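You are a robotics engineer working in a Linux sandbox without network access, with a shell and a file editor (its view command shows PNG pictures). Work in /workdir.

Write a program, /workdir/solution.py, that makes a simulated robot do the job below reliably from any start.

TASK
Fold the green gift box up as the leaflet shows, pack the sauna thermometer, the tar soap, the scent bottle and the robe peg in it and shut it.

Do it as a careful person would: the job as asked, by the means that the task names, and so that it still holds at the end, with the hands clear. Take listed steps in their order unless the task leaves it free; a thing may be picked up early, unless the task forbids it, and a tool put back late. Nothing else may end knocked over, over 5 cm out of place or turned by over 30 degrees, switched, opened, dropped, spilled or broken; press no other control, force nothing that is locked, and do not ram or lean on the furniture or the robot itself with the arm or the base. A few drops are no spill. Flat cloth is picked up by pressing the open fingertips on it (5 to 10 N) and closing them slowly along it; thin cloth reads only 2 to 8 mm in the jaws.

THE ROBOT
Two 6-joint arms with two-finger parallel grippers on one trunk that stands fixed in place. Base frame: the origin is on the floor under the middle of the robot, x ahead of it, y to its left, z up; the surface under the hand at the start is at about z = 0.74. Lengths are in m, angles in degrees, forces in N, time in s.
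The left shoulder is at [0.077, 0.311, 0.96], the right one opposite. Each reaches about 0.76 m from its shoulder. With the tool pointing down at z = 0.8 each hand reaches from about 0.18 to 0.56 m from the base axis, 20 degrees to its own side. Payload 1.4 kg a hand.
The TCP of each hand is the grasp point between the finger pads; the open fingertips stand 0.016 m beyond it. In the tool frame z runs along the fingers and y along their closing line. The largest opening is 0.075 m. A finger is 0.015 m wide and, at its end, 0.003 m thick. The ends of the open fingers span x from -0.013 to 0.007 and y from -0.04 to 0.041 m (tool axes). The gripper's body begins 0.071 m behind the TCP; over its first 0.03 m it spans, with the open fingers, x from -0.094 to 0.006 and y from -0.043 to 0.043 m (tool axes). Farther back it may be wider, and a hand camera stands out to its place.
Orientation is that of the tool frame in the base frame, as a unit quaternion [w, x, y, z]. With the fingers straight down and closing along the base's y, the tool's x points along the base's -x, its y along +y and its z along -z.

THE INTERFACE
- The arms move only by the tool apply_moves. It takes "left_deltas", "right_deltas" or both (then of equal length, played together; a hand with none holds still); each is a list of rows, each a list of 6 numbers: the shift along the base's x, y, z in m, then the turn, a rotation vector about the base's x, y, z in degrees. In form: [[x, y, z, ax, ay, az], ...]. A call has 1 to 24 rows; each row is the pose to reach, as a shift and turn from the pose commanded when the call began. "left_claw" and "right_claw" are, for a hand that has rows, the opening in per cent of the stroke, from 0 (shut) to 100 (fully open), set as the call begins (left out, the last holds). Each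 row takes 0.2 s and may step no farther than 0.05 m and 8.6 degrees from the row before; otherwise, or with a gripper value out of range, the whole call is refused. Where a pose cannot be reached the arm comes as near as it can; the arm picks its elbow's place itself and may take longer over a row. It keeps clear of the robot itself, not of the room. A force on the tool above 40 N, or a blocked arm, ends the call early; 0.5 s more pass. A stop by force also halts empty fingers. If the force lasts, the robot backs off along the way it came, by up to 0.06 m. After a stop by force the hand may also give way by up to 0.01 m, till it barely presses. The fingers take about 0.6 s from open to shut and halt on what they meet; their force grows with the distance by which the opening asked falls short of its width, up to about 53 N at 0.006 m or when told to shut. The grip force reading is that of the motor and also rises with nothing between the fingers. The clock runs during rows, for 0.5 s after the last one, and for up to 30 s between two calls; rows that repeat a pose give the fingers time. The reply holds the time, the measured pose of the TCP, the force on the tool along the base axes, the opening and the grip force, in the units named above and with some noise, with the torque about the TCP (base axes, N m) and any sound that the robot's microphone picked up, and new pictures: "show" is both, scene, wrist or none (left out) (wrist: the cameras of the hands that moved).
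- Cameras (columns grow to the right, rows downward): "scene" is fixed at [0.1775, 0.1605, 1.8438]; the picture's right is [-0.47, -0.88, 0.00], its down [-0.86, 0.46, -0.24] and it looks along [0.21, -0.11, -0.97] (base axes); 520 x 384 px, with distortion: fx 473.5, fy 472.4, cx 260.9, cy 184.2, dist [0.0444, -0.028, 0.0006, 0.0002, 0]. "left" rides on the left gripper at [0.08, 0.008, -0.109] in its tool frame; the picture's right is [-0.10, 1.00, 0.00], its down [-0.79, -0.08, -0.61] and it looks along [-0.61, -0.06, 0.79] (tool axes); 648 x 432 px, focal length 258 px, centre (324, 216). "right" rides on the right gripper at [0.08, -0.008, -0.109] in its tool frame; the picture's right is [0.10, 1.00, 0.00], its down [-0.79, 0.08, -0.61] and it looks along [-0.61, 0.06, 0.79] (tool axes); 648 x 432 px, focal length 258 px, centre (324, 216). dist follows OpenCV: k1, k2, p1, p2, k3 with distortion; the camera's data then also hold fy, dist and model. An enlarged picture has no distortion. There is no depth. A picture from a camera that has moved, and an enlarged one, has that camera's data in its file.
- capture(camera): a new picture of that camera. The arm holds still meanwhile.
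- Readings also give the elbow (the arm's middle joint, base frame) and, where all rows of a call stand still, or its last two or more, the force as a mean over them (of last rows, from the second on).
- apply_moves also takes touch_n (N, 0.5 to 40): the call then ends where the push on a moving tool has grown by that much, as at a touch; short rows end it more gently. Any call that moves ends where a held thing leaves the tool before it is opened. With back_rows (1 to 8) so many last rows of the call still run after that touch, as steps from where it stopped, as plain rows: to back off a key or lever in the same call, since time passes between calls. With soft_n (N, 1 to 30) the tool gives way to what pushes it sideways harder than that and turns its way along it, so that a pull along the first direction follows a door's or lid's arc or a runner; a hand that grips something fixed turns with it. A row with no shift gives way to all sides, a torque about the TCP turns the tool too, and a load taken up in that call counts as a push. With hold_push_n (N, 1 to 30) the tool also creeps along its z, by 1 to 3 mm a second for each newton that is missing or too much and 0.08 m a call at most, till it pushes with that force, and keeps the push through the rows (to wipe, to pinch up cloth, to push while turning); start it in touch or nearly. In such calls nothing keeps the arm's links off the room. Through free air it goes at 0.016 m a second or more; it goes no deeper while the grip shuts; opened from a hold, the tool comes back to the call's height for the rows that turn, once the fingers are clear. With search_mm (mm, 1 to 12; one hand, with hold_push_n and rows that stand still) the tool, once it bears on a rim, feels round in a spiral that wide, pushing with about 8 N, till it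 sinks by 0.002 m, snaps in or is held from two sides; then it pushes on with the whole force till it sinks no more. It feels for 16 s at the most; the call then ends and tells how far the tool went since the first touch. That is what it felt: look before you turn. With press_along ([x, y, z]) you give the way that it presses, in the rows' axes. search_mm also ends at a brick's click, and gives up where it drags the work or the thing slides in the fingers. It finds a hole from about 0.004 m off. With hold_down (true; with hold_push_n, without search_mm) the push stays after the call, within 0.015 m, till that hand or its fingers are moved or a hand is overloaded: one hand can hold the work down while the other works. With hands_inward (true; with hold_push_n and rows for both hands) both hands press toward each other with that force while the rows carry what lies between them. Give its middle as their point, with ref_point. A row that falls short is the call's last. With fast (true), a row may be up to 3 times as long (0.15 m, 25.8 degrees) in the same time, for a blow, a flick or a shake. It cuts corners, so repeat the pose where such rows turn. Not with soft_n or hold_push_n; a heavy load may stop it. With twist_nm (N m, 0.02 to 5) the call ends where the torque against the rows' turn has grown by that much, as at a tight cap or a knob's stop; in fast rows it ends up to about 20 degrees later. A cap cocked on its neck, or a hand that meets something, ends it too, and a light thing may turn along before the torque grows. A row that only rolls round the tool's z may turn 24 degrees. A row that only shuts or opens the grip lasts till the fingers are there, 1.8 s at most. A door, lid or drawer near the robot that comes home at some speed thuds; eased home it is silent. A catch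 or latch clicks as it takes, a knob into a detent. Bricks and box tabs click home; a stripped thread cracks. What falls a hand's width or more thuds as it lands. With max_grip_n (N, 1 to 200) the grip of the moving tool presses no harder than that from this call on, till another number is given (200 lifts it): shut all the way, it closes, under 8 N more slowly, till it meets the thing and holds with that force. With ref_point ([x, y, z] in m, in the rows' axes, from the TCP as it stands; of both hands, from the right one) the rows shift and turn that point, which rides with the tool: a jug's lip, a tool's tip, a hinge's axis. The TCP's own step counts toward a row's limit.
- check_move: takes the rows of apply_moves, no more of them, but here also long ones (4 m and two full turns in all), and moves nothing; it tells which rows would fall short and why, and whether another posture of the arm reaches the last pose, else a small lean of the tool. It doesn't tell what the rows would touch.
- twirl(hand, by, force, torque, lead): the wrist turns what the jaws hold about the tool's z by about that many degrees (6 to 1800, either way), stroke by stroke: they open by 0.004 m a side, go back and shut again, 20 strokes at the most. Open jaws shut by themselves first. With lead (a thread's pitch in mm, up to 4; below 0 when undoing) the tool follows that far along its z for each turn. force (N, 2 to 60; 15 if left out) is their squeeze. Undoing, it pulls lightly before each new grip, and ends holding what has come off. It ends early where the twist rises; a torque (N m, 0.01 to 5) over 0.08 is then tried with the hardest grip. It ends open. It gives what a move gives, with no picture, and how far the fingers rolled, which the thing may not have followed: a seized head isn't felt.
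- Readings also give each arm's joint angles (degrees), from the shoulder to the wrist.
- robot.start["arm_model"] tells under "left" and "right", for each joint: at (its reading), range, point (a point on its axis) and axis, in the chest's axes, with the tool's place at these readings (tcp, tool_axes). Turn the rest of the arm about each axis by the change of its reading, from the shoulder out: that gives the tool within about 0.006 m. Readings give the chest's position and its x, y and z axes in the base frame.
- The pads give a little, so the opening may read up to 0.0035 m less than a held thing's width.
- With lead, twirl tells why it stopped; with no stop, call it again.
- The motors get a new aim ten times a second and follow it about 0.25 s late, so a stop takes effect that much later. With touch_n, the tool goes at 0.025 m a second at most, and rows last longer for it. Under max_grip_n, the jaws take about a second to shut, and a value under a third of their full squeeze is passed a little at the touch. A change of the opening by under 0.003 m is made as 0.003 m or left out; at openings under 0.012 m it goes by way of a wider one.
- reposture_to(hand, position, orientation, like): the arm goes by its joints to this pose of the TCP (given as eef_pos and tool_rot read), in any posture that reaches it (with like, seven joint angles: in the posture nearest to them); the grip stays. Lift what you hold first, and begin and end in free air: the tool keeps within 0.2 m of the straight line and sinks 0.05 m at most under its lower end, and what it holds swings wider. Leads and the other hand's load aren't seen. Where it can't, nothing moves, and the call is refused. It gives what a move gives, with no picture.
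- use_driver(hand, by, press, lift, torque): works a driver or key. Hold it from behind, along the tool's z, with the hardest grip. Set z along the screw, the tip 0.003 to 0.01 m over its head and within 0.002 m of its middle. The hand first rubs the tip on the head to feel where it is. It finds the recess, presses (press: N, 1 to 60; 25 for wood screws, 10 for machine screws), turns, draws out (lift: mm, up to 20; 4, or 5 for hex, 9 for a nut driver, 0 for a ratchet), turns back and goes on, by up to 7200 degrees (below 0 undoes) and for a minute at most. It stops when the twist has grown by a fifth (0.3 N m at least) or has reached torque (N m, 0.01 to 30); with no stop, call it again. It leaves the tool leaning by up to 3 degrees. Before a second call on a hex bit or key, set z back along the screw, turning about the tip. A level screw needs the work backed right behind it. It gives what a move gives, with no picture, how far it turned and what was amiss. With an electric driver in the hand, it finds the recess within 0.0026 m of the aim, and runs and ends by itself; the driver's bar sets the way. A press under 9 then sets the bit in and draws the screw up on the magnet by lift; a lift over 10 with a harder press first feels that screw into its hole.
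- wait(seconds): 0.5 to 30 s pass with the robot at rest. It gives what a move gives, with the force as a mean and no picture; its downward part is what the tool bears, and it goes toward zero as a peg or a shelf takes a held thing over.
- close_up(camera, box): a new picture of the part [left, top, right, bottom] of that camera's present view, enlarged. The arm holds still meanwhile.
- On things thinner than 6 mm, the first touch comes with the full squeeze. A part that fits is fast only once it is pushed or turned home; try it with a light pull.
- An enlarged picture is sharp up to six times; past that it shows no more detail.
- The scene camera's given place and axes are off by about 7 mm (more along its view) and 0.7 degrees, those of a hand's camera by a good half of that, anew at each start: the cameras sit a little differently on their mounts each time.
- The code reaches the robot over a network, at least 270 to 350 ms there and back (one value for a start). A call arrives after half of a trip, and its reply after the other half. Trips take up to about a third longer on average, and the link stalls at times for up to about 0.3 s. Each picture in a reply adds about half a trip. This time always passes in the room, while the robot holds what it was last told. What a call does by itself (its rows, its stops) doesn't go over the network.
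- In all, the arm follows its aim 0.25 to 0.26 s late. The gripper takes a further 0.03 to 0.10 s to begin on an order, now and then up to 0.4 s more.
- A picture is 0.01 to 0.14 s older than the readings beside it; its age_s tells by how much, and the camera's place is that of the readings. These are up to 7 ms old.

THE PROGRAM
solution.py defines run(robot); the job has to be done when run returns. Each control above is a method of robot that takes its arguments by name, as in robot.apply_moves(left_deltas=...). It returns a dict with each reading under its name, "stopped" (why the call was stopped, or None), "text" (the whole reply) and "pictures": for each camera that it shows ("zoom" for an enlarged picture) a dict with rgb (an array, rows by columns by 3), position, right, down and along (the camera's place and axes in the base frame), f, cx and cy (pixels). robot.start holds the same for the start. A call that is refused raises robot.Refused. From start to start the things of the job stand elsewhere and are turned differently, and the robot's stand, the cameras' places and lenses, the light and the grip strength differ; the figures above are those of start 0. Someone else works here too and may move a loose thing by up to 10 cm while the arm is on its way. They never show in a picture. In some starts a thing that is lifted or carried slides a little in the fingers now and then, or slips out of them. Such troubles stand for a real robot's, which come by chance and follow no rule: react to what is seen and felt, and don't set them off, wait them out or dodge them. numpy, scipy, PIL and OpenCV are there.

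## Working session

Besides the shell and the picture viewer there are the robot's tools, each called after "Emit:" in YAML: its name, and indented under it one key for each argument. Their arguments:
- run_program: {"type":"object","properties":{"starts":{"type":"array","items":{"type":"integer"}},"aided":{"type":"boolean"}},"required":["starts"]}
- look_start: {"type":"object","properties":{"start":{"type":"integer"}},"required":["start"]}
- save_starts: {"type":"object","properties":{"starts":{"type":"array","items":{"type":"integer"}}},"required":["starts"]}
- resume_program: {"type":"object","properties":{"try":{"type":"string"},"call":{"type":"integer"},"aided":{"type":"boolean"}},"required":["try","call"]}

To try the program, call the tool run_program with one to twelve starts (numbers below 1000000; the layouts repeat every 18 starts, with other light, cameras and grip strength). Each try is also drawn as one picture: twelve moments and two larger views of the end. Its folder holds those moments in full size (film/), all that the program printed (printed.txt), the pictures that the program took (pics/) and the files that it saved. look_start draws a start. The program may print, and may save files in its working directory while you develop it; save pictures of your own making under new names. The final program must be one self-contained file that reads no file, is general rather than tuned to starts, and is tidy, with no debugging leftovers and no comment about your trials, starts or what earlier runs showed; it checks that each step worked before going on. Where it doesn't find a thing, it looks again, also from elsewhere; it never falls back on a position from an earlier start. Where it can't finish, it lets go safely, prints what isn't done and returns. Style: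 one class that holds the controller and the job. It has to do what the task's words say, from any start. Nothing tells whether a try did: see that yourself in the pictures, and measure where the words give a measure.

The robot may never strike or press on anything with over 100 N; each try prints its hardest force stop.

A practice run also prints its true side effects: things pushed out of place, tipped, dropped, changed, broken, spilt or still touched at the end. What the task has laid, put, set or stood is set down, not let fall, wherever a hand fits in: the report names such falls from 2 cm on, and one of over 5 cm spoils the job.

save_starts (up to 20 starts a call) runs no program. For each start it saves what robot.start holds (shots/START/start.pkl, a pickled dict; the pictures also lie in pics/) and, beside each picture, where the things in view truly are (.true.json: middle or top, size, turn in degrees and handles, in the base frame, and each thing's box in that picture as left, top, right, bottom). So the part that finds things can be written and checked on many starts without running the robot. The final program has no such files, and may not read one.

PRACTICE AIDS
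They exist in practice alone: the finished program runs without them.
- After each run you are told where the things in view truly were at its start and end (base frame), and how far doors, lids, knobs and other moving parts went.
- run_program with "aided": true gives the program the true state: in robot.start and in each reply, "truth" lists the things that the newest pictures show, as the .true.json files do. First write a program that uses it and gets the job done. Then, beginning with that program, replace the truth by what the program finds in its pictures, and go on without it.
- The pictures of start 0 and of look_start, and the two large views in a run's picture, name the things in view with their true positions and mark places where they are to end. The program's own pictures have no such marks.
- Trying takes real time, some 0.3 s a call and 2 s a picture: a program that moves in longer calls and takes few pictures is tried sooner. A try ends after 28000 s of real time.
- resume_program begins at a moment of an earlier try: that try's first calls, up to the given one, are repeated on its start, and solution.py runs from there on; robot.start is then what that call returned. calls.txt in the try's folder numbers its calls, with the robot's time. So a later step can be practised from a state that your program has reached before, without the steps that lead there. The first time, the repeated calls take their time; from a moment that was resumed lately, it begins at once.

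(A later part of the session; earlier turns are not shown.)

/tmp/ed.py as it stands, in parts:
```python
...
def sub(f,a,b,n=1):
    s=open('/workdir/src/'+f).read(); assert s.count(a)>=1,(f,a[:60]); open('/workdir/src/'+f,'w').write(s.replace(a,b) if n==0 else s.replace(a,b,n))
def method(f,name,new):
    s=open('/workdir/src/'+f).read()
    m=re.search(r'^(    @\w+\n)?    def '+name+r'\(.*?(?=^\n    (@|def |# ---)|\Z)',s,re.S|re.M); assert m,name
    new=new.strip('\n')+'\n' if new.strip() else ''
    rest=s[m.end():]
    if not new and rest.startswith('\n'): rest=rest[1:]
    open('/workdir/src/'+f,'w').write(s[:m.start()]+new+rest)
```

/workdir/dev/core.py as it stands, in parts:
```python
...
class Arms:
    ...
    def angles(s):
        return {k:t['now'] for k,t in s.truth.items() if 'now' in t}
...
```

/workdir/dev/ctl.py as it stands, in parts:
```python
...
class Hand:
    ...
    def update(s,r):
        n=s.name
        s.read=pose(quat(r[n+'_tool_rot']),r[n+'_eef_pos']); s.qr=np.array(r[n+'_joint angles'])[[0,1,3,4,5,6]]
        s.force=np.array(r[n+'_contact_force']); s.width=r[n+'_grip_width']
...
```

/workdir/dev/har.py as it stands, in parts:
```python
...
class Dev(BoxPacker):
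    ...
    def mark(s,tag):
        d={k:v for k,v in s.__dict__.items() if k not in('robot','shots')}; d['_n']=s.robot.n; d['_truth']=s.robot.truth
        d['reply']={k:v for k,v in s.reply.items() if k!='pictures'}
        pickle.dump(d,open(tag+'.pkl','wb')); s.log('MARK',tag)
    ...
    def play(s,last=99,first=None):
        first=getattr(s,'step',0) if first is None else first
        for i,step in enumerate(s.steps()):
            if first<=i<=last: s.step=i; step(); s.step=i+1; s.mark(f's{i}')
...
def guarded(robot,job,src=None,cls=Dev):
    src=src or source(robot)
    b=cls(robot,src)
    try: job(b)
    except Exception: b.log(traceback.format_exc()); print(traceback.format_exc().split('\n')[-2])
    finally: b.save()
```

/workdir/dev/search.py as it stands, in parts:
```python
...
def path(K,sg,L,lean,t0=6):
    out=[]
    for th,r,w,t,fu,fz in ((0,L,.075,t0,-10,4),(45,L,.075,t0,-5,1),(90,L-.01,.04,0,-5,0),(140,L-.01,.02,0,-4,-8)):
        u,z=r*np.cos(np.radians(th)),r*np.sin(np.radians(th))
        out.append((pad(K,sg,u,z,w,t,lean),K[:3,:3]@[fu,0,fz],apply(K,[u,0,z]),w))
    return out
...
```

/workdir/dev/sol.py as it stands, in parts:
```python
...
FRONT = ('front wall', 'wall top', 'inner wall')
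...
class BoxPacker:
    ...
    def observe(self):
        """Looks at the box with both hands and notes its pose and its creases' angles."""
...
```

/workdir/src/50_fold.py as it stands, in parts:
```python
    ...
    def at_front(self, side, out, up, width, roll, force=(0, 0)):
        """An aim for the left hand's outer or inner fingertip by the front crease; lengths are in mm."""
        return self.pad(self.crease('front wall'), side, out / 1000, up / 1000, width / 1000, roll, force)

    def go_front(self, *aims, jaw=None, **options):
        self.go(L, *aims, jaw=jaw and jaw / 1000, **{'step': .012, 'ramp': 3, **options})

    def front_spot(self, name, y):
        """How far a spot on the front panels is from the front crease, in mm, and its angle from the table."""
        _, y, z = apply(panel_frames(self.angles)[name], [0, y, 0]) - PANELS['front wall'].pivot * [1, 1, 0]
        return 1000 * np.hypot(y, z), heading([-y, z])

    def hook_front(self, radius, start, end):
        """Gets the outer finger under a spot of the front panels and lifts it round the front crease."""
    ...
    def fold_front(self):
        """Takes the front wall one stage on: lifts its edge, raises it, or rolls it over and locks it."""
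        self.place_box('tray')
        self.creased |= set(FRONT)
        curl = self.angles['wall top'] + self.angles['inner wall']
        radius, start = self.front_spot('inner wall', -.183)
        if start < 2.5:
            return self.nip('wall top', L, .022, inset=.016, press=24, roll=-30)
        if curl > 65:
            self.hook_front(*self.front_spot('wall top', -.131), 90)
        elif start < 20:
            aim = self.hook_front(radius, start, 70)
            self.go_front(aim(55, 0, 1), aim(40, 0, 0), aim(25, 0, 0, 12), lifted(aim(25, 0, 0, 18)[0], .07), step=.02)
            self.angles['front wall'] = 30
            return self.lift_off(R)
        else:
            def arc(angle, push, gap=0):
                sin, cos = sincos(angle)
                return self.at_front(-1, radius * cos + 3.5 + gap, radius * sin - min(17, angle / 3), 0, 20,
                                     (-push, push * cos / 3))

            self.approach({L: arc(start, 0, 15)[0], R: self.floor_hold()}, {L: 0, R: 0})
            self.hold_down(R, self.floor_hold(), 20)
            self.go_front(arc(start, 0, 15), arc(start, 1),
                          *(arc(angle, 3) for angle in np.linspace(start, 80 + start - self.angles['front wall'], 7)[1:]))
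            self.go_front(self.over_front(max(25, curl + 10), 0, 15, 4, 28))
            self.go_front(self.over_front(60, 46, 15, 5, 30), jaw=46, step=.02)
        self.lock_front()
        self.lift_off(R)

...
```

```bash
cd /workdir && cat src/40_handle.py src/90_run.py dev/har.py dev/mk.py dev/ed.py tools/lg; cat solution.py
```

```text
    # ------------------------------------------------------------------ placing the box

    def over_box(self, place, yaw=0, tilt=0, toward=0):
        """A hand's pose at a place in the box frame; the turns count from the box's far side."""
        return self.box @ tool(place, yaw + 180, tilt, toward + 180)

    def plan_station(self, wish, angles, spot):
        """The pose nearest to the wish at which the box rests on the table and keeps off the leaflet."""
        frames = panel_frames(angles)
        corners = np.vstack([[*spot, 0]] + [apply(frames[name], np.pad(panel.outline, ((0, 0), (0, 1))))
                                            for name, panel in PANELS.items()])
        props = [(x, y, 0) for x, y in ((.1, .08), (.1, -.08), (-.1, .08), (-.1, -.08), (0, .2), (0, -.17))]

        def cost(change):
            box = on_table(*np.add(wish, change))
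            short = max(0, .022 - self.room[cells(apply(box, props))].min())
            if self.leaflet is not None:
                short += max(0, .006 - to_block(apply(inverse(self.leaflet) @ box, corners), *LEAFLET).min())
            return np.linalg.norm([*np.divide(change, (.01, .03, 4)), short / .002])

        changes = (np.array(list(np.ndindex(21, 17, 7))) - [14, 8, 3]) * [.005, .01, 3]
        return on_table(*np.add(wish, min(changes, key=cost)))

    def plan_slide(self, hand, end):
        """A pose in the box frame at which a hand can slide the flat blank to its end pose, or None."""
        halfway = blend(self.box, end, .5)
        for tilt, y, x in product((0, 20, 35), (-.15, -.1, -.04) if hand == L else (.27, .22, .17), (0, -.05, .05)):
            place = apply(halfway, [x, y, CARD + .007 * sincos(tilt)[0]])
            yaw = heading(place - SHOULDER[hand])
            touch = inverse(halfway) @ tool(place, yaw, tilt, yaw)
            if all(self.reaches(hand, box @ touch, .025) and self.room[cells((box @ touch)[:3, 3])] > .015
                   for box in (self.box, end)):
                return touch
        return None

    def slide_blank(self, target):
        """Slides the flat blank toward a pose under the shut fingertips, of both hands if they reach."""
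        distance, angle = apart(self.box, target)
        most = min(1.2, .13 / (distance + .004 * angle))
        for hands, part in product(((L, R), (L,), (R,)), (most, most / 2, most / 4)):
            end = blend(self.box, target, part)
            touches = {hand: self.plan_slide(hand, end) for hand in hands}
            if all(touch is not None for touch in touches.values()):
                break
        else:
            raise RuntimeError('no hand can slide the box')
        starts, ends = ({hand: box @ touch for hand, touch in touches.items()} for box in (self.box, end))
        shifts = {hand: (ends[hand] - starts[hand])[:3, 3] for hand in hands}
        longest = np.linalg.norm(list(shifts.values()), axis=1).max()
        presses = {hand: -Z * (2 + 4 * np.linalg.norm(shifts[hand]) / longest) for hand in hands}
        forces = {hand: presses[hand] + 3.2 * shifts[hand] / longest for hand in hands}
        self.approach(starts, dict.fromkeys(hands, 0))
        self.move({hand: [lifted(starts[hand], .004), pushing(starts[hand], presses[hand])] for hand in hands},
                  step=.02, ramp=3)
        self.move({hand: [pushing(blend(self.box, end, part) @ touches[hand], forces[hand]) for part in (0, .25, .5, .75, 1)]
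                   for hand in hands}, step=.008, turn=3, hold=1)
        self.trace(f'slid {end[:2,3]} {heading(end[:,0])%360:.0f} {[t[:2,3] for t in touches.values()]}')
        self.box = blend(self.box, end, .8)
        self.move({hand: [pushing(aim, presses[hand]), aim, self.raised(hand, aim, .07)] for hand, aim in ends.items()},
                  step=.02)

    def wall_grip(self, name, *where):
        """A hand's pose astride a wall that stands."""
        sin, cos = sincos(self.angles[name])
        return self.pad(self.crease(name, *where), 1, .024 * cos / sin - .003 * (name == 'front wall'), .024, 0, 0)[0]

    def shift_box(self, target):
        """Slides the box toward a pose by one of its walls."""
        walls = ['front wall'] if self.angles['inner wall'] > 75 else [name for name in SIDES_UP if self.angles[name] > 70]
        for part, lean, hand, wall, along, finger in product((1, .5, .25), (0, 17, -17), SIDE, walls, (0, -.045, .045), (1, -1)):
            start, end = self.wall_grip(wall, along, finger, lean), blend(self.box, target, part)
            stops = [blend(self.box, end, part) @ inverse(self.box) @ start for part in (0, .33, .67, 1)]
            if all(self.reaches(hand, lifted(stop, up), .005) for stop in stops[::3] for up in (0, .04)):
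                break
        else:
            raise RuntimeError('no hand can shift the box')
        self.approach({hand: start}, {hand: .03})
        self.go(hand, start)
        self.go(hand, start, jaw=0, grip=25, hold=2)
        self.go(hand, *stops, step=.015, turn=3, hold=1)
        self.box = end
        self.go(hand, stops[-1], stops[-1], jaw=.028, grip=200, hold=2)
        self.go(hand, self.raised(hand, stops[-1], .08), step=.02)

    def place_box(self, station):
        target, act = self.stations[station], self.shift_box if self.angles['far side'] > 70 else self.slide_blank
        self.achieve(None, lambda: act(target), lambda: (np.array(apart(self.box, target)) < (.006, 2.5)).all(), tries=8)

    def approach(self, aims, jaws, height=.07):
        """Brings hands over their aims at the box; a hand with no aim goes aside."""
        self.travel({hand: self.raised(hand, aims[hand], height) if hand in aims else self.rest(hand)
                     for hand in SIDE}, jaws, hold=1)
        self.check_box(list(aims))

    # ------------------------------------------------------------------ handling the things

    def packed(self, name):
        x, y, _ = apply(inverse(self.box), self.things[name][:3, 3])
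        return abs(x) < .1 and abs(y) < .08 and self.angles['inner wall'] > 60

    def free_room(self, name):
        """For each cell, how much room the thing would have there."""
        room = np.minimum(self.room, ndimage.distance_transform_edt(1 - self.footprint(self.box, self.angles)) * CELL)
        for other, place in self.things.items():
            if other != name:
                room = np.minimum(room, np.linalg.norm(GRID - place[:3, 3], axis=2) - THINGS[other].radius)
        return room - THINGS[name].radius

    def plan_carry(self, name, targets, lift, tilts):
        """The best hand, its pose in the thing's frame, the thing's goal and the lift, or None."""
        model, place, plans = THINGS[name], self.things[name], []
        for tilt, yaw, hand in product(tilts, range(0, 360, 30 if model.round else 180), SIDE):
            def reachable(frame):
                return all(self.reaches(hand, lifted(frame @ grip, up)) for up in (0, lift))

            grip = tool(model.grip + Z * .007 * abs(sincos(tilt)[0]), yaw, tilt, yaw)
            if np.linalg.norm(place[:3, 3] - SHOULDER[hand]) < .62 and reachable(place):
                twist = np.abs(self.solve(hand, place @ grip) - self.arms[hand].home)[5] / 400
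                for cost, spot, turn in targets(hand):
                    goal = pose(rotation(Z * (turn - yaw)), spot)
                    if reachable(goal):
                        plans.append((cost + abs(tilt) / 100 + twist, hand, grip, goal, lift))
                        break
        return min(plans, key=lambda plan: plan[0])[1:] if plans else None

    def plan_pull(self, name):
        """The hand, and its pose on top of a thing that no hand can grip."""
        top = apply(self.things[name], THINGS[name].grip * [2, 0, 0] + Z * THINGS[name].top)
        for tilt, hand, turn in product((20, 0, -20, 30, -35, 40, 50), SIDE, (0, -25, 25, -50, 50)):
            yaw = heading(top - SHOULDER[hand]) + turn
            touch = tool(top + Z * .005 * abs(sincos(tilt)[0]), yaw, tilt, yaw)
            if self.reaches(hand, touch, 0) and self.reaches(hand, lifted(touch, .04), 0):
                return hand, inverse(self.things[name]) @ touch, None, 0
        raise Unfinished(f'the {name} lies out of reach')

    def pull(self, name, hand, touch):
        """Draws a thing nearer under the shut fingertips."""
        start = self.things[name][:3, 3]
        room = self.free_room(name)

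        def cost(end):
            squeeze = np.maximum(.01 - room[cells(np.linspace(start, end, 8)[2:])], 0)
            return abs(np.linalg.norm(end - SHOULDER[hand]) - .42) + 4 * squeeze.mean() + 4 * squeeze[-1]

        ends = [start + rotation(Z * turn) @ X * far for turn in range(0, 360, 15) for far in (.06, .1, .14, .18)]
        end = next(end for end in sorted(ends, key=cost) + [start] if self.reaches(hand, shift(*end - start) @ touch, 0))
        aim, drag = shift(*end - start) @ touch, 1.5 * unit(end - start + Z * 1e-4)
        self.go(hand, lifted(touch, .006), touch, pushing(touch, -4 * Z), jaw=0, ramp=2)
        self.go(hand, pushing(touch, drag - 4 * Z), pushing(aim, drag - 4 * Z), aim, lifted(aim, .04), step=.01)
        self.things[name] = shift(*end - start) @ self.things[name]

    def carry(self, name, hand, grip, goal, lift):
        model, arm = THINGS[name], self.arms[hand]
        start, end = self.things[name] @ grip, goal @ grip
        self.go(hand, lifted(start, .035), start, jaw=model.width + .026)
        self.go(hand, start, jaw=0, grip=25, hold=3)
        if abs(arm.width - model.width) > .007:
            raise RuntimeError(f'the {name} is not in the fingers')
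        self.go(hand, lifted(start, lift))
        self.travel({hand: lifted(end, lift)}, height=end[2, 3] - TABLE + lift, grip=None, step=.025)
        self.things[name] = goal
        self.go(hand, lifted(end, .008), step=.012)
        self.go(hand, pushing(end, -2 * Z), step=.004, hold=1)
        self.go(hand, end, jaw=arm.width + .009, grip=200, hold=2)
        self.go(hand, lifted(end, .03), self.raised(hand, end, .08), step=.012)

    def parking(self, name, hand):
        """Free spots off the box's way for a thing: the cost, the place and the hand's yaw there."""
        reach = np.linalg.norm(GRID - SHOULDER[hand], axis=2)
        cost = (np.linalg.norm(GRID - self.things[name][:3, 3], axis=2) / 4 + 3 * np.maximum(reach - .42, 0)
                + 8 * np.maximum(.05 - self.free_room(name), 0) + 9 * (reach < .27)
                + 9 * ((GRID[..., 0] < .29) & (np.abs(GRID[..., 1]) < .53))
                + 20 * np.maximum(THINGS[name].radius + .055 - self.aside, 0))[::5, ::5].ravel()
        places = GRID[::5, ::5].reshape(-1, 3)
        return [(cost[index], places[index], heading(places[index] - SHOULDER[hand])) for index in np.argsort(cost)[:25]]

    def bring(self, name, slot=None):
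        """Takes a thing to its slot, else to a free spot, else draws it nearer; it is looked at before and after."""
        for _ in range(4):
            place = self.things[name]
            hand, grip, goal, lift = (slot and self.plan_carry(name, slot, .066, (0, 15))
                                      or self.plan_carry(name, cache(partial(self.parking, name)), .042, (0, -15, 15, 30, -30))
                                      or self.plan_pull(name))
            self.travel({hand: self.raised(hand, place @ grip, .09), OTHER[hand]: self.rest(OTHER[hand])},
                        {hand: STROKE}, hold=2)
            self.look_at(name, hand)
            if (np.array(apart(place, self.things[name])) < (.02, 15)).all():
                break
        else:
            raise RuntimeError(f'the {name} is seen in another place each time')
        if goal is None:
            self.pull(name, hand, self.things[name] @ grip)
        else:
            self.carry(name, hand, grip, goal, lift)
        self.go(hand, self.raised(hand, self.goal(hand), .12), jaw=STROKE, hold=2)
        self.look_at(name, hand)

    def look_at(self, name, hand):
        """Notes where a thing lies that should be under a hand."""
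        place = self.find_thing(name, [self.photo(hand)], self.things[name][:3, 3])
        if place is None:
            self.search([name])
        else:
            self.things[name] = place

    def clear_table(self):
        """Moves the things aside that lie where the box will be worked on."""
        boxes = [(blend(self.box, self.stations['far side'], part), {}) for part in (.25, .5, .75)]
        boxes += [(self.stations[station], angles) for station, (_, angles, _) in STATIONS.items()]
        used = np.sum([self.footprint(box, angles) for box, angles in boxes], 0)
        self.aside = ndimage.distance_transform_edt(used == 0) * CELL

        def margin(name):
            return self.aside[cells(self.things[name][:3, 3])] - THINGS[name].radius

        for name in sorted(THINGS, key=margin, reverse=True):
            self.achieve(f'the {name} is in the way', lambda: self.bring(name), lambda: margin(name) > .035, look=False)

    def pack(self, name):
        def slot(hand):
            yaw = heading(-self.box[:, 0]) - (0 if THINGS[name].round else 90 * SIDE[hand])
            return [(0, apply(self.box, [*SLOTS[name], CARD]), yaw)]

        def done():
            place = inverse(self.box) @ self.things[name]
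            askew = 0 if THINGS[name].round else abs(place[0, 0])
            return np.linalg.norm(place[:2, 3] - SLOTS[name]) < .014 and askew < .3

        self.achieve(f'the {name} is not packed', lambda: self.bring(name, slot), done)


def run(robot):
    BoxPacker(robot).run()
"""development harness: logging, truth, checkpoints"""
import sys, pickle, time, os, traceback
sys.path.insert(0,'/workdir/dev')
from sol import *
np.set_printoptions(precision=4,suppress=True,linewidth=200,formatter={'int':str})
TN={'front wall':'front wall','wall top':'wall top','inner wall':'inner wall','back wall':'back wall','lid':'lid','lid flap':'flap'}
for a,b in (('right','near'),('left','far')):
    for k in ('side','front ear','back ear'): TN[f'{a} {k}']=f'{b} {k}'
    TN[f'{a} lid wing']=f'{b} wing'
def short(k): return ''.join(w[0] for w in k.split()) if ' ' in k else k
class Wrap:
    def __init__(s,robot): s._r=robot; s.n=0; s.start=robot.start; s.Refused=robot.Refused; s.truth={}; s.fresh=set(); s.f=open('log.txt','w'); s.t=robot.start.get('t',0); s.note(robot.start)
    def note(s,r):
        T=r.get('truth') or []
        if T: s.fresh=set()
        for t in T: k=t['name'].replace('green gift box ',''); s.truth[k]=t; s.fresh.add(k)
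        s.t=r.get('t',s.t)
    def log(s,*a): print(f'[{s.n} {s.t:.0f}s]',*a,file=s.f,flush=True)
    def __getattr__(s,k):
        f=getattr(s._r,k)
        def g(**a):
            s.n+=1; r=f(**a); s.note(r)
            if k in('apply_moves','wait','reposture_to'):
                ex=[l for l in r['text'].split('\n') if not l.startswith(('t:','left_','right_','chest','left joints','right joints','stops so far'))]
                if ex: s.log('TEXT',ex,'rows',len(a.get('left_deltas',a.get('right_deltas',[]))),where())
            return r
        return g
def where(): return '>'.join(f'{f.name}:{f.lineno}' for f in traceback.extract_stack() if f.filename.endswith('sol.py') and f.name not in('send','move','go','run','attempt'))
class Dev(BoxPacker):
    def __init__(s,robot,src=None):
        w=Wrap(robot); s.shots=[]; s.W=np.eye(4)
        if src:
            d=pickle.load(open(f'/workdir/runs/{src}.pkl','rb')); w.n=d.pop('_n'); t=d.pop('_truth'); t.update(w.truth); w.truth=t
            s.__dict__.update(d); s.robot=w
        else: super().__init__(w)
    def log(s,*a): s.robot.log(*a)
    def mark(s,tag):
        d={k:v for k,v in s.__dict__.items() if k not in('robot','shots')}; d['_n']=s.robot.n; d['_truth']=s.robot.truth
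        d['reply']={k:v for k,v in s.reply.items() if k!='pictures'}
        pickle.dump(d,open(tag+'.pkl','wb')); s.log('MARK',tag)
    def tangles(s):
        o={}
        for k,v in TN.items():
            if s.mirrored: v=v.replace('near','@').replace('far','near').replace('@','far')
            if k in s.robot.truth: o[v]=s.robot.truth[k]['now']
        return o
    def tbox(s,raw=False):
        T=s.robot.truth; b=T['green gift box']; ang={v:T[k]['now'] for k,v in TN.items() if k in T}; F=panel_frames(ang)
        P=[[0,0]];Q=[b['centre'][:2]]; B=on_table(*b['centre'][:2],b['yaw'])
        for k,v in TN.items():
            if k in s.robot.fresh and 'ear' not in k and 'wing' not in k:
                P.append(apply(F[v],PANELS[v].pivot)[:2]); Q.append(T[k]['pivot'][:2])
        if len(P)>2:
            P=np.array(P);Q=np.array(Q); p=P-P.mean(0);q=Q-Q.mean(0); a=heading([(p*q).sum(),(p[:,0]*q[:,1]-p[:,1]*q[:,0]).sum()])
            B=on_table(*(Q.mean(0)-rotation(Z*a)[:2,:2]@P.mean(0)),a)
        if s.mirrored: B=MIRROR@B@np.diag([-1.,1,1,1])
        return B if raw else s.W@B
    def tthing(s,k):
        t=s.robot.truth[k]; T=pose(rotation(Z*t['yaw']),t['centre'])
        return s.W@s.flip@T@s.flip
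    def align(s): s.W=s.box@inverse(s.tbox(True)); s.log('align',s.W[:2,3]*1000,round(heading(s.W[:,0]),2))
    def photo(s,hand):
        p=super().photo(hand); aided=bool(s.robot.truth)
        s.shots.append(dict(hand=hand,rgb=np.clip(p.rgb+.5,0,255).astype(np.uint8),posture=p.posture,where=where(),n=s.robot.n,cam=s.camera(p),box=s.box,angles=dict(s.angles),
            goal=s.goal(hand),tip=s.tip(hand),dq=p.posture[0]+s.arms[hand].offset-s.arms[hand].joints,lean=s.arms[hand].lean,width=s.arms[hand].width,
            **(dict(tbox=s.tbox(True),tangles=s.tangles(),truth=dict(s.robot.truth),fresh=set(s.robot.fresh)) if aided else {})))
        return p
    USE_TRUTH=True
    def state(s,a=None):
        a=a or s.tangles(); B=s.tbox()
        return f"box {B[0,3]:.3f},{B[1,3]:.3f},{heading(B[:,0])%360:.0f} "+' '.join(f'{short(k)}={v:.0f}' for k,v in a.items() if abs(v)>.5)
    def trace(s,tag):
        if s.robot.truth: s.log(tag,s.state(),'e',*[((s.tip(h)-s.goal(h))[:3,3]@s.box[:3,:3]*1000).round().astype(int) for h in (L,R)])
    watch=None
    def send(s,paths,options):
        try: super().send(paths,options)
        finally:
            if s.watch and s.robot.truth and 'travel' not in where():
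                a=s.tangles(); B=s.tbox(); w=where().split('>'); w=[x for x in w if not x.startswith(('go_front','step','<lambda','achieve','hold_down','lift_off'))][-1]
                s.log(w[:4]+w.split(':')[1][-2:],' '.join(f'{a.get(k,0):.0f}' for k in s.watch),'b',(inverse(s.box)@B)[:2,3].__mul__(1000).round().astype(int),*[f"{h[0]}{((s.tip(h)-s.goal(h))[:3,3]@s.box[:3,:3]*1000).round().astype(int)}w{s.arms[h].width*1000:.0f}" for h in paths])
    def note(s,t): s.log('TROUBLE',t,'|','>'.join(f'{f.name}:{f.lineno}' for f in traceback.extract_tb(t.__traceback__)))
    def calibrate(s,photos):
        r=super().calibrate(photos); e=np.sort(s.last_errors); s.log('cal',len(e),r,e[[len(e)//2,-2,-1]].round(1))
        if s.robot.truth: s.align()
        return r
    def measure(s,photos):
        s.box=s.tbox(); s.angles.update(s.tangles()); s.log('seen',s.state())
    def check_box(s,hands):
        for h in hands[:1]: s.photo(h)
    def find_thing(s,name,photos,around=None):
        F=super().find_thing(name,photos,around); e=''
        if F is not None and name in s.robot.truth: d=inverse(s.tthing(name))@F; e=f"err {d[0,3]*1000:.0f},{d[1,3]*1000:.0f},{heading(d[:,0]):.0f} at {F[0,3]:.2f},{F[1,3]:.2f} tilt {s.robot.truth[name]['tilt']}"
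        s.log('thing',name[-6:],len(photos),f'{s.last_score:.2f}',e); return F
    def play(s,last=99,first=None):
        first=getattr(s,'step',0) if first is None else first
        for i,step in enumerate(s.steps()):
            if first<=i<=last: s.step=i; step(); s.step=i+1; s.mark(f's{i}')
    def save(s):
        s.mark('end')
        for x in s.shots: x['rgb']=cv2.imencode('.png',x['rgb'])[1]
        pickle.dump(s.shots,open('shots.pkl','wb'))
def load(run,tag='end'):
    d=pickle.load(open(f'/workdir/runs/{run}/{tag}.pkl','rb')); b=Dev.__new__(Dev); b.__dict__.update(d)
    S=pickle.load(open(f'/workdir/runs/{run}/shots.pkl','rb'))
    for x in S: x['rgb']=cv2.imdecode(x['rgb'],1).astype(np.float32)
    return b,[SimpleNamespace(**x) for x in S]
def source(robot):
    import glob,re
    t=robot.start['t']
    if t<1: return None
    for f in sorted(glob.glob('/workdir/runs/*/log.txt'))[::-1]:
        for m in list(re.finditer(r'^\[\d+ (\d+)s\] MARK (\w+)',open(f).read(),re.M))[::-1]:
            if abs(int(m[1])-t)<3:
                p=f[14:-7]+m[2]; r=pickle.load(open(f'/workdir/runs/{p}.pkl','rb'))['reply']
                if all(np.abs(np.subtract(r[k],robot.start[k])).max()<.002 for k in('left_eef_pos','right_eef_pos')): return p
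    raise Exception('no checkpoint')
def guarded(robot,job,src=None,cls=Dev):
    src=src or source(robot)
    b=cls(robot,src)
    try: job(b)
    except Exception: b.log(traceback.format_exc()); print(traceback.format_exc().split('\n')[-2])
    finally: b.save()
"""mk.py [final]: joins src/*.py into dev/sol.py (and solution.py if final)"""
import glob,sys
s=''.join(open(f).read() for f in sorted(glob.glob('/workdir/src/*.py')))
open('/workdir/dev/sol.py','w').write(s)
if len(sys.argv)>1: open('/workdir/solution.py','w').write(s)
import re
def sub(f,a,b,n=1):
    s=open('/workdir/src/'+f).read(); assert s.count(a)>=1,(f,a[:60]); open('/workdir/src/'+f,'w').write(s.replace(a,b) if n==0 else s.replace(a,b,n))
def method(f,name,new):
    s=open('/workdir/src/'+f).read()
    m=re.search(r'^(    @\w+\n)?    def '+name+r'\(.*?(?=^\n    (@|def |# ---)|\Z)',s,re.S|re.M); assert m,name
    new=new.strip('\n')+'\n' if new.strip() else ''
    rest=s[m.end():]
    if not new and rest.startswith('\n'): rest=rest[1:]
    open('/workdir/src/'+f,'w').write(s[:m.start()]+new+rest)
#!/bin/bash
# lg [run prefix] : compact logs of the last run
r=${1:-$(ls /workdir/runs | tail -1 | cut -c1-3)}
for d in /workdir/runs/${r}*; do echo "== $(basename $d)"; grep -v "^  \|Traceback\|^$\| align \|MARK" $d/log.txt | sed 's/array//g; s/achieve:[0-9]*>//g; s/<lambda>:[0-9]*>//g; s/>go:[0-9]*//; s/>move:[0-9]*>send:[0-9]*//; s/out of reach, approached as far as the arm can: //' | grep -v "${V:-ZZZZ}" | cut -c1-${W:-200} | tail -${N:-70}; grep MARK $d/log.txt | sed 's/\[\([0-9]*\) .*MARK \(.*\)/\2@\1/' | tr '\n' ' '; echo; done
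import sys; sys.path.insert(0,'/workdir/dev')
from har import *
def job(b):
    b.watch=['front wall','wall top','inner wall']
    for i in range(3):
        b.fold_front(); b.observe(); b.mark(f'f{i+1}')
        if b.angles['front wall']>80: break
def run(robot): guarded(robot,job)
```

```bash
cd /workdir && N=100 tools/lg 086; ls runs | tail -40 | tr '\n' ' '; ls runs/060* runs/061*; cat runs/060*/printed.txt | cut -c1-220 | tail -40; cat runs/061*/printed.txt | cut -c1-220 | tail -30
```

```text
== 086_start0
[272 646s] hook66 0 7 -1 b [0 0] r[3 -1 0]w0
[273 648s] hook67 3 10 2 b [0 0] l[2 5 2]w75
[274 652s] hook68 60 18 7 b [0 0] l[2 2 2]w75
[275 654s] fold92 27 10 2 b [0 0] l[1 0 2]w75
[276 657s] fold94 27 10 2 b [0 0] r[2 0 0]w0
[279 661s] seen box 0.380,0.005,180 fw=27 wt=10 iw=2 ns=92 nfe=92 nbe=92 fs=91 ffe=92 fbe=88
[282 670s] fold02 27 10 2 b [0 0] r[2 -1 0]w0
[283 674s] fold03 80 17 6 b [0 0] l[1 6 4]w0
[284 676s] fold05 91 23 9 b [0 0] l[1 5 1]w0
[285 677s] fold06 91 46 14 b [0 0] l[1 2 -1]w46
[286 679s] lock13 90 70 18 b [0 0] l[0 -3 -1]w46
[287 680s] lock14 88 96 33 b [0 0] l[0 -8 -3]w42
[288 682s] lock15 88 98 35 b [0 0] l[-1 -5 2]w35
[289 683s] lock16 88 98 52 b [0 0] l[0 -4 2]w27
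[290 684s] lock17 89 98 61 b [0 0] l[0 -1 4]w20
[291 688s] lock18 90 77 89 b [0 0] l[1 0 6]w15
[292 690s] lock21 90 67 107 b [0 0] l[0 0 7]w12
[293 692s] lock21 90 71 109 b [0 0] l[0 -1 5]w9
[294 694s] lock21 90 60 114 b [0 0] l[0 0 6]w12
[295 695s] lock21 90 75 106 b [0 0] l[0 -1 4]w9
[296 697s] lock21 90 76 104 b [0 0] l[0 -1 8]w9
[297 698s] lock21 90 71 109 b [0 0] l[0 -1 5]w9
[298 700s] lock21 90 77 103 b [0 1] l[0 0 13]w10
[299 702s] lock21 90 70 110 b [0 0] l[0 0 5]w9
[300 704s] lock21 90 58 116 b [0 0] l[-1 0 7]w12
[301 705s] lock21 90 73 108 b [0 0] l[0 -1 5]w9
[302 707s] lock21 91 78 103 b [-1 1] l[0 0 13]w10
[303 709s] lock21 90 69 111 b [-1 0] l[0 -1 5]w9
[304 710s] lock25 87 68 87 b [-1 0] l[-1 3 4]w25
[305 712s] lock26 52 55 66 b [-1 0] l[-1 -1 2]w25
[306 714s] fold08 52 55 66 b [-1 0] r[1 -1 1]w0
[309 719s] seen box 0.380,0.005,180 fw=52 wt=55 iw=66 ns=92 nfe=90 nbe=92 fs=91 ffe=89 fbe=88
[312 728s] hook66 52 55 66 b [0 0] r[2 -2 0]w0
[313 730s] hook67 55 55 66 b [0 0] l[2 6 -4]w75
[314 732s] hook68 90 55 66 b [0 0] l[2 -1 -2]w75
[315 734s] lock13 68 51 70 b [0 0] l[4 -12 -7]w46
[316 735s] lock14 73 37 86 b [0 0] l[3 -9 7]w43
[317 737s] lock15 76 20 103 b [0 0] l[2 -7 14]w38
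[318 738s] lock16 77 21 103 b [0 0] l[2 -5 19]w37
[319 740s] lock17 78 21 103 b [0 0] l[2 -2 23]w34
[320 743s] lock18 91 15 140 b [0 0] l[4 -2 25]w9
[321 745s] lock21 91 20 137 b [0 0] l[3 0 26]w8
[322 747s] lock21 91 37 130 b [0 0] l[3 -1 24]w8
[323 748s] lock21 91 33 132 b [0 0] l[3 -1 25]w8
[324 750s] lock21 91 48 126 b [0 0] l[2 -1 23]w8
[325 752s] lock21 91 55 123 b [0 0] l[3 -1 22]w8
[326 753s] lock21 91 54 123 b [0 0] l[3 -1 22]w8
[327 755s] lock21 91 59 121 b [0 0] l[3 -1 21]w9
[328 756s] lock21 91 56 122 b [0 0] l[3 -1 22]w8
[329 758s] lock21 90 40 128 b [0 0] l[3 0 24]w9
[330 760s] lock21 91 51 125 b [0 0] l[2 -1 22]w8
[331 761s] lock21 91 58 121 b [0 0] l[3 -1 21]w9
[332 763s] lock21 91 56 122 b [0 0] l[3 -1 22]w8
[333 764s] lock25 85 42 98 b [0 0] l[0 2 16]w24
[334 766s] lock26 52 32 79 b [0 0] l[0 -2 1]w24
[335 768s] fold08 52 32 79 b [0 0] r[2 -1 1]w0
[338 773s] seen box 0.380,0.005,180 fw=52 wt=32 iw=79 ns=92 nfe=89 nbe=92 fs=91 ffe=89 fbe=88
f1@279 f2@309 f3@338 end@338 
055_start0 056_start0 057_start0 058_start0 059_start0 060_start0 061_start0 062_start0 063_start0 064_start0 065_start0 066_start0 067_start0 068_start0 069_start0 070_start0 071_start0 072_start0 073_start0 074_start0 075_start0 076_start0 077_start0 078_start0 079_start1 079_start11 079_start14 079_start15 079_start17 079_start3 080_start0 080_start17 080_start3 081_start0 081_start3 082_start0 083_start0 084_start0 085_start0 086_start0 runs/060_start0:
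calls.txt
film
film.png
pics
printed.txt
shut.pkl
solution.py

runs/061_start0:
calls.txt
film
film.png
front.pkl
pics
printed.txt
solution.py
in -17,23 front=89 top=97 inner=61 sideL=92 sideR=92 fearL=91 w 19.1 g 25.0 F [4. 2.] box [0. 0. 0.]
in -17,23 front=89 top=96 inner=62 sideL=92 sideR=92 fearL=91 w 18.7 g 30.8 F [4. 4.] box [0. 0. 0.]
in -17,23 front=89 top=96 inner=63 sideL=92 sideR=92 fearL=91 w 18.7 g 30.7 F [4. 3.] box [0. 0. 0.]
in -17,23 front=90 top=92 inner=68 sideL=92 sideR=92 fearL=91 w 17.9 g 53.4 F [5. 3.] box [0. 0. 0.]
in -16,23 front=90 top=88 inner=74 sideL=92 sideR=92 fearL=91 w 17.2 g 51.7 F [4. 3.] box [0. 0. 0.]
in -11,25 front=89 top=71 inner=103 sideL=92 sideR=92 fearL=90 w 12.1 g 50.8 F [-5.  3.] box [0. 0. 0.]
in -7,25 front=90 top=70 inner=110 sideL=92 sideR=92 fearL=90 w 8.6 g 31.9 F [3. 3.] box [0. 0. 0.]
in -10,26 front=90 top=63 inner=112 sideL=91 sideR=92 fearL=90 w 11.7 g 53.1 F [-6.  3.] box [0. 0. 0.]
in -7,24 front=90 top=77 inner=104 sideL=92 sideR=92 fearL=90 w 8.6 g 50.6 F [3. 4.] box [0. 0. 0.]
MARK shut 169 box [0.377, 0.007, 0.741] 180.0 tilt 0 front=90 top=77 inner=104 sideR=92 sideL=92 fearR=90 fearL=90 bearR=93 bearL=90
in -11,17 front=90 top=77 inner=102 sideL=92 sideR=92 fearL=90 w 18.7 g 0.0 F [1. 2.] box [0. 0. 0.]
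in -15,17 front=90 top=77 inner=102 sideL=92 sideR=92 fearL=90 w 25.7 g 0.1 F [2. 1.] box [0. 0. 0.]
   TEXT ['heard: click, click']
in -8,27 front=90 top=80 inner=101 sideL=92 sideR=92 fearL=90 w 9.7 g 52.8 F [7. 2.] box [0. 0. 0.]
in -7,24 front=90 top=76 inner=104 sideL=92 sideR=92 fearL=90 w 8.6 g 50.5 F [-3.  0.] box [0. 0. 0.]
in -9,31 front=91 top=78 inner=102 sideL=92 sideR=92 fearL=90 w 10.1 g 53.0 F [8. 3.] box [1. 0. 0.]
in -7,24 front=90 top=73 inner=107 sideL=92 sideR=92 fearL=90 w 8.6 g 49.6 F [-2.  0.] box [1. 0. 0.]
in -15,23 front=90 top=73 inner=106 sideL=92 sideR=92 fearL=90 w 23.4 g 0.0 F [-1. -0.] box [1. 0. 0.]
in -15,65 front=90 top=73 inner=106 sideL=92 sideR=92 fearL=90 w 23.4 g 0.2 F [ 0. -1.] box [1. 0. 0.]
in -3,66 front=90 top=73 inner=106 sideL=92 sideR=92 fearL=90 w 0.0 g 40.5 F [-1. -2.] box [1. 0. 0.]
in -3,52 front=90 top=75 inner=104 sideL=92 sideR=92 fearL=90 w 0.0 g 40.9 F [0. 8.] box [1. 0. 0.]
in -3,52 front=90 top=76 inner=103 sideL=92 sideR=92 fearL=90 w 0.0 g 40.7 F [-0. 12.] box [1. 0. 0.]
in -3,51 front=90 top=84 inner=95 sideL=92 sideR=92 fearL=90 w 0.0 g 40.7 F [ 0. 20.] box [1. 0. 0.]
in -2,50 front=89 top=90 inner=89 sideL=92 sideR=92 fearL=90 w 0.0 g 40.7 F [ 0. 28.] box [1. 0. 0.]
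in -3,70 front=89 top=90 inner=89 sideL=92 sideR=92 fearL=90 w 0.0 g 40.6 F [-0. -2.] box [1. 0. 0.]
MARK front 185 box [0.377, 0.007, 0.741] 180.0 tilt 0 front=89 top=90 inner=89 sideR=92 sideL=92 fearR=90 fearL=90 bearR=93 bearL=90
[('green gift box', {'name': 'green gift box', 'centre': [0.377, 0.007, 0.741], 'size': [0.203, 0.163, 0.003], 'yaw': 180.0, 'tilt': 0, 'foot_top_z': [0.74, 0.743]}), ('inside', {'name': 'green gift box inside', 'top': [
```

```bash
cd /workdir && cat > /tmp/e.py <<'EOF'
from ed import *
method('50_fold.py','lock_front','''
    def lock_front(self):
        """Rolls the inner wall down over the ears and draws it down till its tabs click home."""
        def astride(roll, press=0, up=22):
            return self.at_front(0, -3.5, up, 0, roll, (0, -press))

        over, step = self.over_front, self.go_front
        step(over(75, 46, 22), over(90, 46, 16), jaw=46)
        step(over(105, 43, 10), over(120, 41, 4), jaw=42)
        step(over(135, 35), jaw=35)
        step(over(150, 27), jaw=27, grip=20)
        step(over(165, 18, 0, 4), jaw=18, hold=1)
        step(self.at_front(-1, -16, 17, 18, 0), jaw=0, grip=200, hold=8)
        clicks = 0
        for _ in range(5):
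            step(astride(12), jaw=0, hold=2)
            step(astride(0, 6), hold=1)
            clicks += self.reply['text'].count('click')
            step(astride(-12, 12), hold=2)
            clicks += self.reply['text'].count('click')
            step(astride(-8, 4), astride(0), astride(6), jaw=16, hold=1)
            if clicks > 1:
                break
        step(astride(0), jaw=24, hold=1)
        step(astride(0, 0, 65))
        if clicks:
            step(astride(0, 0, 65), jaw=0, hold=1)
            step(astride(0, 5, 51), astride(0, 24, 51), hold=3)
            step(astride(0, 0, 51), astride(0, 0, 70), ramp=6)
        self.angles.update(dict.fromkeys(FRONT, 90 if clicks else 55))
''')
EOF
tools/py /tmp/e.py && python3 dev/mk.py && cat > solution.py <<'EOF'
import sys; sys.path.insert(0,'/workdir/dev')
from har import *
def job(b):
    b.watch=['front wall','wall top','inner wall']
    b.fold_front(); b.observe(); b.mark('f2')
def run(robot): guarded(robot,job)
EOF
```

```text
(no output)
```

Emit:
resume_program:
  try: "086_start0"
  call: 279
  aided: true

```text
start 0: the program ran to its end; ended at 713 s after 25 calls; force stops 0; side effects: none; picture: runs/087_start0/film.png
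truly, at the start (base frame, m): green gift box middle [0.347, 0.009, 0.741], turned -166.0 degrees; sauna thermometer middle [0.52, 0.206, 0.752], turned 115.0 degrees; green gift box inside top [0.348, 0.008, 0.743], turned -166.0 degrees; tar soap middle [0.466, 0.365, 0.752], turned -55.0 degrees; scent bottle middle [0.255, -0.38, 0.752], turned -120.0 degrees; robe peg middle [0.385, -0.379, 0.755], turned 104.0 degrees; green gift box lid middle [0.396, -0.191, 0.741], turned to 0.0 degrees (shut 90.0, open 0.0); green gift box right lid wing middle [0.285, -0.222, 0.741], turned to 0.0 degrees (shut 90.0, open 0.0); green gift box back wall middle [0.372, -0.094, 0.741], turned to -0.0 degrees (shut 90.0, open 0.0); green gift box right back ear middle [0.25, -0.123, 0.741], turned to 0.0 degrees (shut 90.0, open 0.0); green gift box lid flap middle [0.419, -0.284, 0.741], turned to 0.0 degrees (shut 90.0, open 0.0); green gift box left lid wing middle [0.509, -0.167, 0.741], turned to 0.0 degrees (shut 90.0, open 0.0); green gift box left back ear middle [0.494, -0.063, 0.741], turned to 0.0 degrees (shut 90.0, open 0.0); green gift box right side middle [0.225, -0.021, 0.741], turned to 0.0 degrees (shut 90.0, open 0.0); green gift box left side middle [0.469, 0.039, 0.741], turned to 0.0 degrees (shut 90.0, open 0.0); green gift box front wall middle [0.322, 0.112, 0.741], turned to -0.0 degrees (shut 90.0, open 0.0)
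truly, at the end (base frame, m): green gift box middle [0.379, 0.012, 0.741], turned -179.0 degrees; sauna thermometer middle [0.289, 0.437, 0.752], turned -147.0 degrees; green gift box inside top [0.379, 0.01, 0.743], turned -179.0 degrees; tar soap middle [0.452, 0.422, 0.752], turned 18.0 degrees; scent bottle middle [0.285, -0.466, 0.752], turned -126.0 degrees; robe peg middle [0.388, -0.411, 0.755], turned 113.0 degrees; green gift box wall top middle [0.378, 0.09, 0.789], turned to 94.7 degrees (shut 90.0, open 0.0); green gift box front wall middle [0.378, 0.094, 0.766], turned to 89.4 degrees (shut 90.0, open 0.0); green gift box inner wall middle [0.378, 0.086, 0.765], turned to 84.5 degrees (shut 90.0, open 0.0); green gift box lid flap middle [0.384, -0.291, 0.742], turned to 0.1 degrees (shut 90.0, open 0.0); green gift box lid middle [0.382, -0.195, 0.742], turned to -0.1 degrees (shut 90.0, open 0.0); green gift box right lid wing middle [0.267, -0.199, 0.742], turned to 0.1 degrees (shut 90.0, open 0.0); green gift box left lid wing middle [0.498, -0.196, 0.742], turned to 0.1 degrees (shut 90.0, open 0.0); green gift box right side middle [0.278, 0.01, 0.766], turned to 91.5 degrees (shut 90.0, open 0.0); green gift box left side middle [0.48, 0.013, 0.766], turned to 90.8 degrees (shut 90.0, open 0.0); green gift box back wall middle [0.381, -0.094, 0.742], turned to 0.1 degrees (shut 90.0, open 0.0)
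truly, parts that move: green gift box lid turns from 90 (shut) to 0 (open) degrees: 0 at the start, -0.1 to 0 on the way, -0.1 at the end; green gift box right lid wing turns from 90 (shut) to 0 (open) degrees: 0 at the start, 0 to 0.1 on the way, 0.1 at the end; green gift box back wall turns from 90 (shut) to 0 (open) degrees: -0 at the start, -0 to 0.2 on the way, 0.1 at the end; green gift box right back ear turns from 90 (shut) to 0 (open) degrees: 0 at the start, 0 to 91.6 on the way, 91.5 at the end; green gift box lid flap turns from 90 (shut) to 0 (open) degrees: 0 at the start, 0 to 0.1 on the way, 0.1 at the end; green gift box left lid wing turns from 90 (shut) to 0 (open) degrees: 0 at the start, 0 to 0.1 on the way, 0.1 at the end; green gift box left back ear turns from 90 (shut) to 0 (open) degrees: 0 at the start, 0 to 88.4 on the way, 88.4 at the end; green gift box right side turns from 90 (shut) to 0 (open) degrees: 0 at the start, 0 to 92.1 on the way, 91.5 at the end
```

```bash
cd /workdir && N=100 tools/lg | tail -n +6
```

```text
[286 679s] lock16 90 70 18 b [0 0] l[0 -3 -1]w46
[287 680s] lock17 87 93 32 b [0 0] l[0 -8 -1]w42
[288 682s] lock18 88 93 40 b [0 0] l[0 -5 3]w35
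[289 683s] lock19 88 92 57 b [0 0] l[0 -5 3]w30
[290 684s] lock20 89 97 62 b [0 0] l[0 -1 4]w20
[291 687s] lock21 90 76 91 b [0 0] l[1 0 5]w14
[292 690s] lock24 90 68 107 b [0 0] l[0 0 1]w12
[293 691s] lock25 90 68 112 b [0 0] l[1 -2 0]w9
[294 693s] TEXT ['heard: click, click'] rows 4 fold_front:1407>lock_front:1427>go_front:1348
[294 693s] lock27 91 80 101 b [0 0] l[2 -3 0]w12
[295 695s] lock29 90 80 99 b [0 0] l[0 0 0]w16
[296 696s] lock32 90 80 99 b [0 0] l[0 0 1]w24
[297 698s] lock33 90 80 99 b [0 0] l[0 0 1]w24
[298 699s] lock35 90 80 99 b [0 0] l[0 0 1]w0
[299 702s] lock36 90 95 84 b [0 0] l[2 -2 -3]w0
[300 705s] lock37 89 95 84 b [0 0] l[0 -1 1]w0
[301 707s] fold08 89 95 84 b [0 0] r[1 -1 1]w0
[304 712s] seen box 0.380,0.005,180 fw=89 wt=95 iw=84 ns=92 nfe=90 nbe=92 fs=91 ffe=90 fbe=88
f2@304 end@304 
```

```bash
cd /workdir
cat > /tmp/e.py <<'EOF'
from ed import *
sub('50_fold.py','''        step(over(75, 46, 22), over(90, 46, 16), jaw=46)
        step(over(105, 43, 10), over(120, 41, 4), jaw=42)
        step(over(135, 35), jaw=35)
        step(over(150, 27), jaw=27, grip=20)
        step(over(165, 18, 0, 4), jaw=18, hold=1)
''','''        for angle, width, roll in ((75, 46, 22), (90, 46, 16), (105, 43, 10), (120, 41, 4), (135, 35, 0), (150, 27, 0)):
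            if angle > min(curl, 125):
                step(over(angle, width, roll), jaw=width, grip=20)
        step(over(165, 18, 0, 4), jaw=18, hold=1)
''')
sub('50_fold.py','def lock_front(self):','def lock_front(self, curl):')
sub('50_fold.py','self.lock_front()','self.lock_front(curl)')
sub('50_fold.py','astride(0, 24, 51)','astride(0, 21, 51)')
sub('50_fold.py','''            self.hook_front(*self.front_spot('wall top', -.131), 90)
''','''            self.hook_front(*self.front_spot('wall top', -.131), 90)
            self.go_front(self.at_front(1, 2, 32, 75, 22, (-4, 0)))
            self.go_front(self.at_front(1, 2, 30, 58, 14, (-4, 0)), jaw=58)
            self.go_front(self.at_front(1, 2, 28, 44, 12, (-4, 0)), jaw=44)
''')
EOF
tools/py /tmp/e.py && python3 dev/mk.py && cat > solution.py <<'EOF'
import sys; sys.path.insert(0,'/workdir/dev')
from har import *
def job(b):
    b.watch=['front wall','wall top','inner wall']
    b.fold_front(); b.observe(); b.step=7; b.mark('s6')
    b.watch=['far wing','near wing','flap','lid','back wall']
    b.play(9)
def run(robot): guarded(robot,job)
EOF
```

```text
(no output)
```

Emit:
resume_program:
  try: "086_start0"
  call: 309
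  aided: true

```text
start 0: the program ran to its end; ended at 1228 s after 250 calls; force stops 2, the hardest at 40 N; side effects: none; picture: runs/088_start0/film.png
truly, at the start (base frame, m): green gift box middle [0.347, 0.009, 0.741], turned -166.0 degrees; sauna thermometer middle [0.52, 0.206, 0.752], turned 115.0 degrees; green gift box inside top [0.348, 0.008, 0.743], turned -166.0 degrees; tar soap middle [0.466, 0.365, 0.752], turned -55.0 degrees; scent bottle middle [0.255, -0.38, 0.752], turned -120.0 degrees; robe peg middle [0.385, -0.379, 0.755], turned 104.0 degrees; green gift box lid middle [0.396, -0.191, 0.741], turned to 0.0 degrees (shut 90.0, open 0.0); green gift box right lid wing middle [0.285, -0.222, 0.741], turned to 0.0 degrees (shut 90.0, open 0.0); green gift box back wall middle [0.372, -0.094, 0.741], turned to -0.0 degrees (shut 90.0, open 0.0); green gift box right back ear middle [0.25, -0.123, 0.741], turned to 0.0 degrees (shut 90.0, open 0.0); green gift box lid flap middle [0.419, -0.284, 0.741], turned to 0.0 degrees (shut 90.0, open 0.0); green gift box left lid wing middle [0.509, -0.167, 0.741], turned to 0.0 degrees (shut 90.0, open 0.0); green gift box left back ear middle [0.494, -0.063, 0.741], turned to 0.0 degrees (shut 90.0, open 0.0); green gift box right side middle [0.225, -0.021, 0.741], turned to 0.0 degrees (shut 90.0, open 0.0); green gift box left side middle [0.469, 0.039, 0.741], turned to 0.0 degrees (shut 90.0, open 0.0); green gift box front wall middle [0.322, 0.112, 0.741], turned to -0.0 degrees (shut 90.0, open 0.0)
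truly, at the end (base frame, m): green gift box middle [0.377, 0.231, 0.742], turned 176.0 degrees; sauna thermometer middle [0.289, 0.437, 0.752], turned -147.0 degrees; green gift box inside top [0.377, 0.229, 0.743], turned 176.0 degrees; tar soap middle [0.452, 0.422, 0.752], turned 18.0 degrees; scent bottle middle [0.285, -0.466, 0.752], turned -126.0 degrees; robe peg middle [0.388, -0.411, 0.755], turned 113.0 degrees; green gift box wall top middle [0.383, 0.309, 0.79], turned to 86.5 degrees (shut 90.0, open 0.0); green gift box lid flap middle [0.354, -0.061, 0.759], turned to 59.7 degrees (shut 90.0, open 0.0); green gift box front wall middle [0.383, 0.312, 0.766], turned to 89.4 degrees (shut 90.0, open 0.0); green gift box inner wall middle [0.383, 0.305, 0.766], turned to 92.6 degrees (shut 90.0, open 0.0); green gift box lid middle [0.361, 0.025, 0.741], turned to 0.0 degrees (shut 90.0, open 0.0); green gift box left lid wing middle [0.454, 0.015, 0.76], turned to 100.1 degrees (shut 90.0, open 0.0); green gift box right lid wing middle [0.266, 0.029, 0.76], turned to 95.1 degrees (shut 90.0, open 0.0); green gift box left side middle [0.478, 0.223, 0.766], turned to 90.7 degrees (shut 90.0, open 0.0); green gift box right side middle [0.276, 0.239, 0.766], turned to 91.3 degrees (shut 90.0, open 0.0); green gift box back wall middle [0.369, 0.125, 0.741], turned to -0.0 degrees (shut 90.0, open 0.0)
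truly, parts that move: green gift box lid turns from 90 (shut) to 0 (open) degrees: 0 at the start, -0.3 to 0.2 on the way, 0 at the end; green gift box right lid wing turns from 90 (shut) to 0 (open) degrees: 0 at the start, 0 to 165.2 on the way, 95.1 at the end; green gift box back wall turns from 90 (shut) to 0 (open) degrees: -0 at the start, -0.8 to 3.7 on the way, -0 at the end; green gift box right back ear turns from 90 (shut) to 0 (open) degrees: 0 at the start, 0 to 91.6 on the way, 91 at the end; green gift box lid flap turns from 90 (shut) to 0 (open) degrees: 0 at the start, 0 to 105.5 on the way, 59.7 at the end; green gift box left lid wing turns from 90 (shut) to 0 (open) degrees: 0 at the start, 0 to 172 on the way, 100.1 at the end; green gift box left back ear turns from 90 (shut) to 0 (open) degrees: 0 at the start, 0 to 88.4 on the way, 87.8 at the end; green gift box right side turns from 90 (shut) to 0 (open) degrees: 0 at the start, 0 to 92.1 on the way, 91.3 at the end
```

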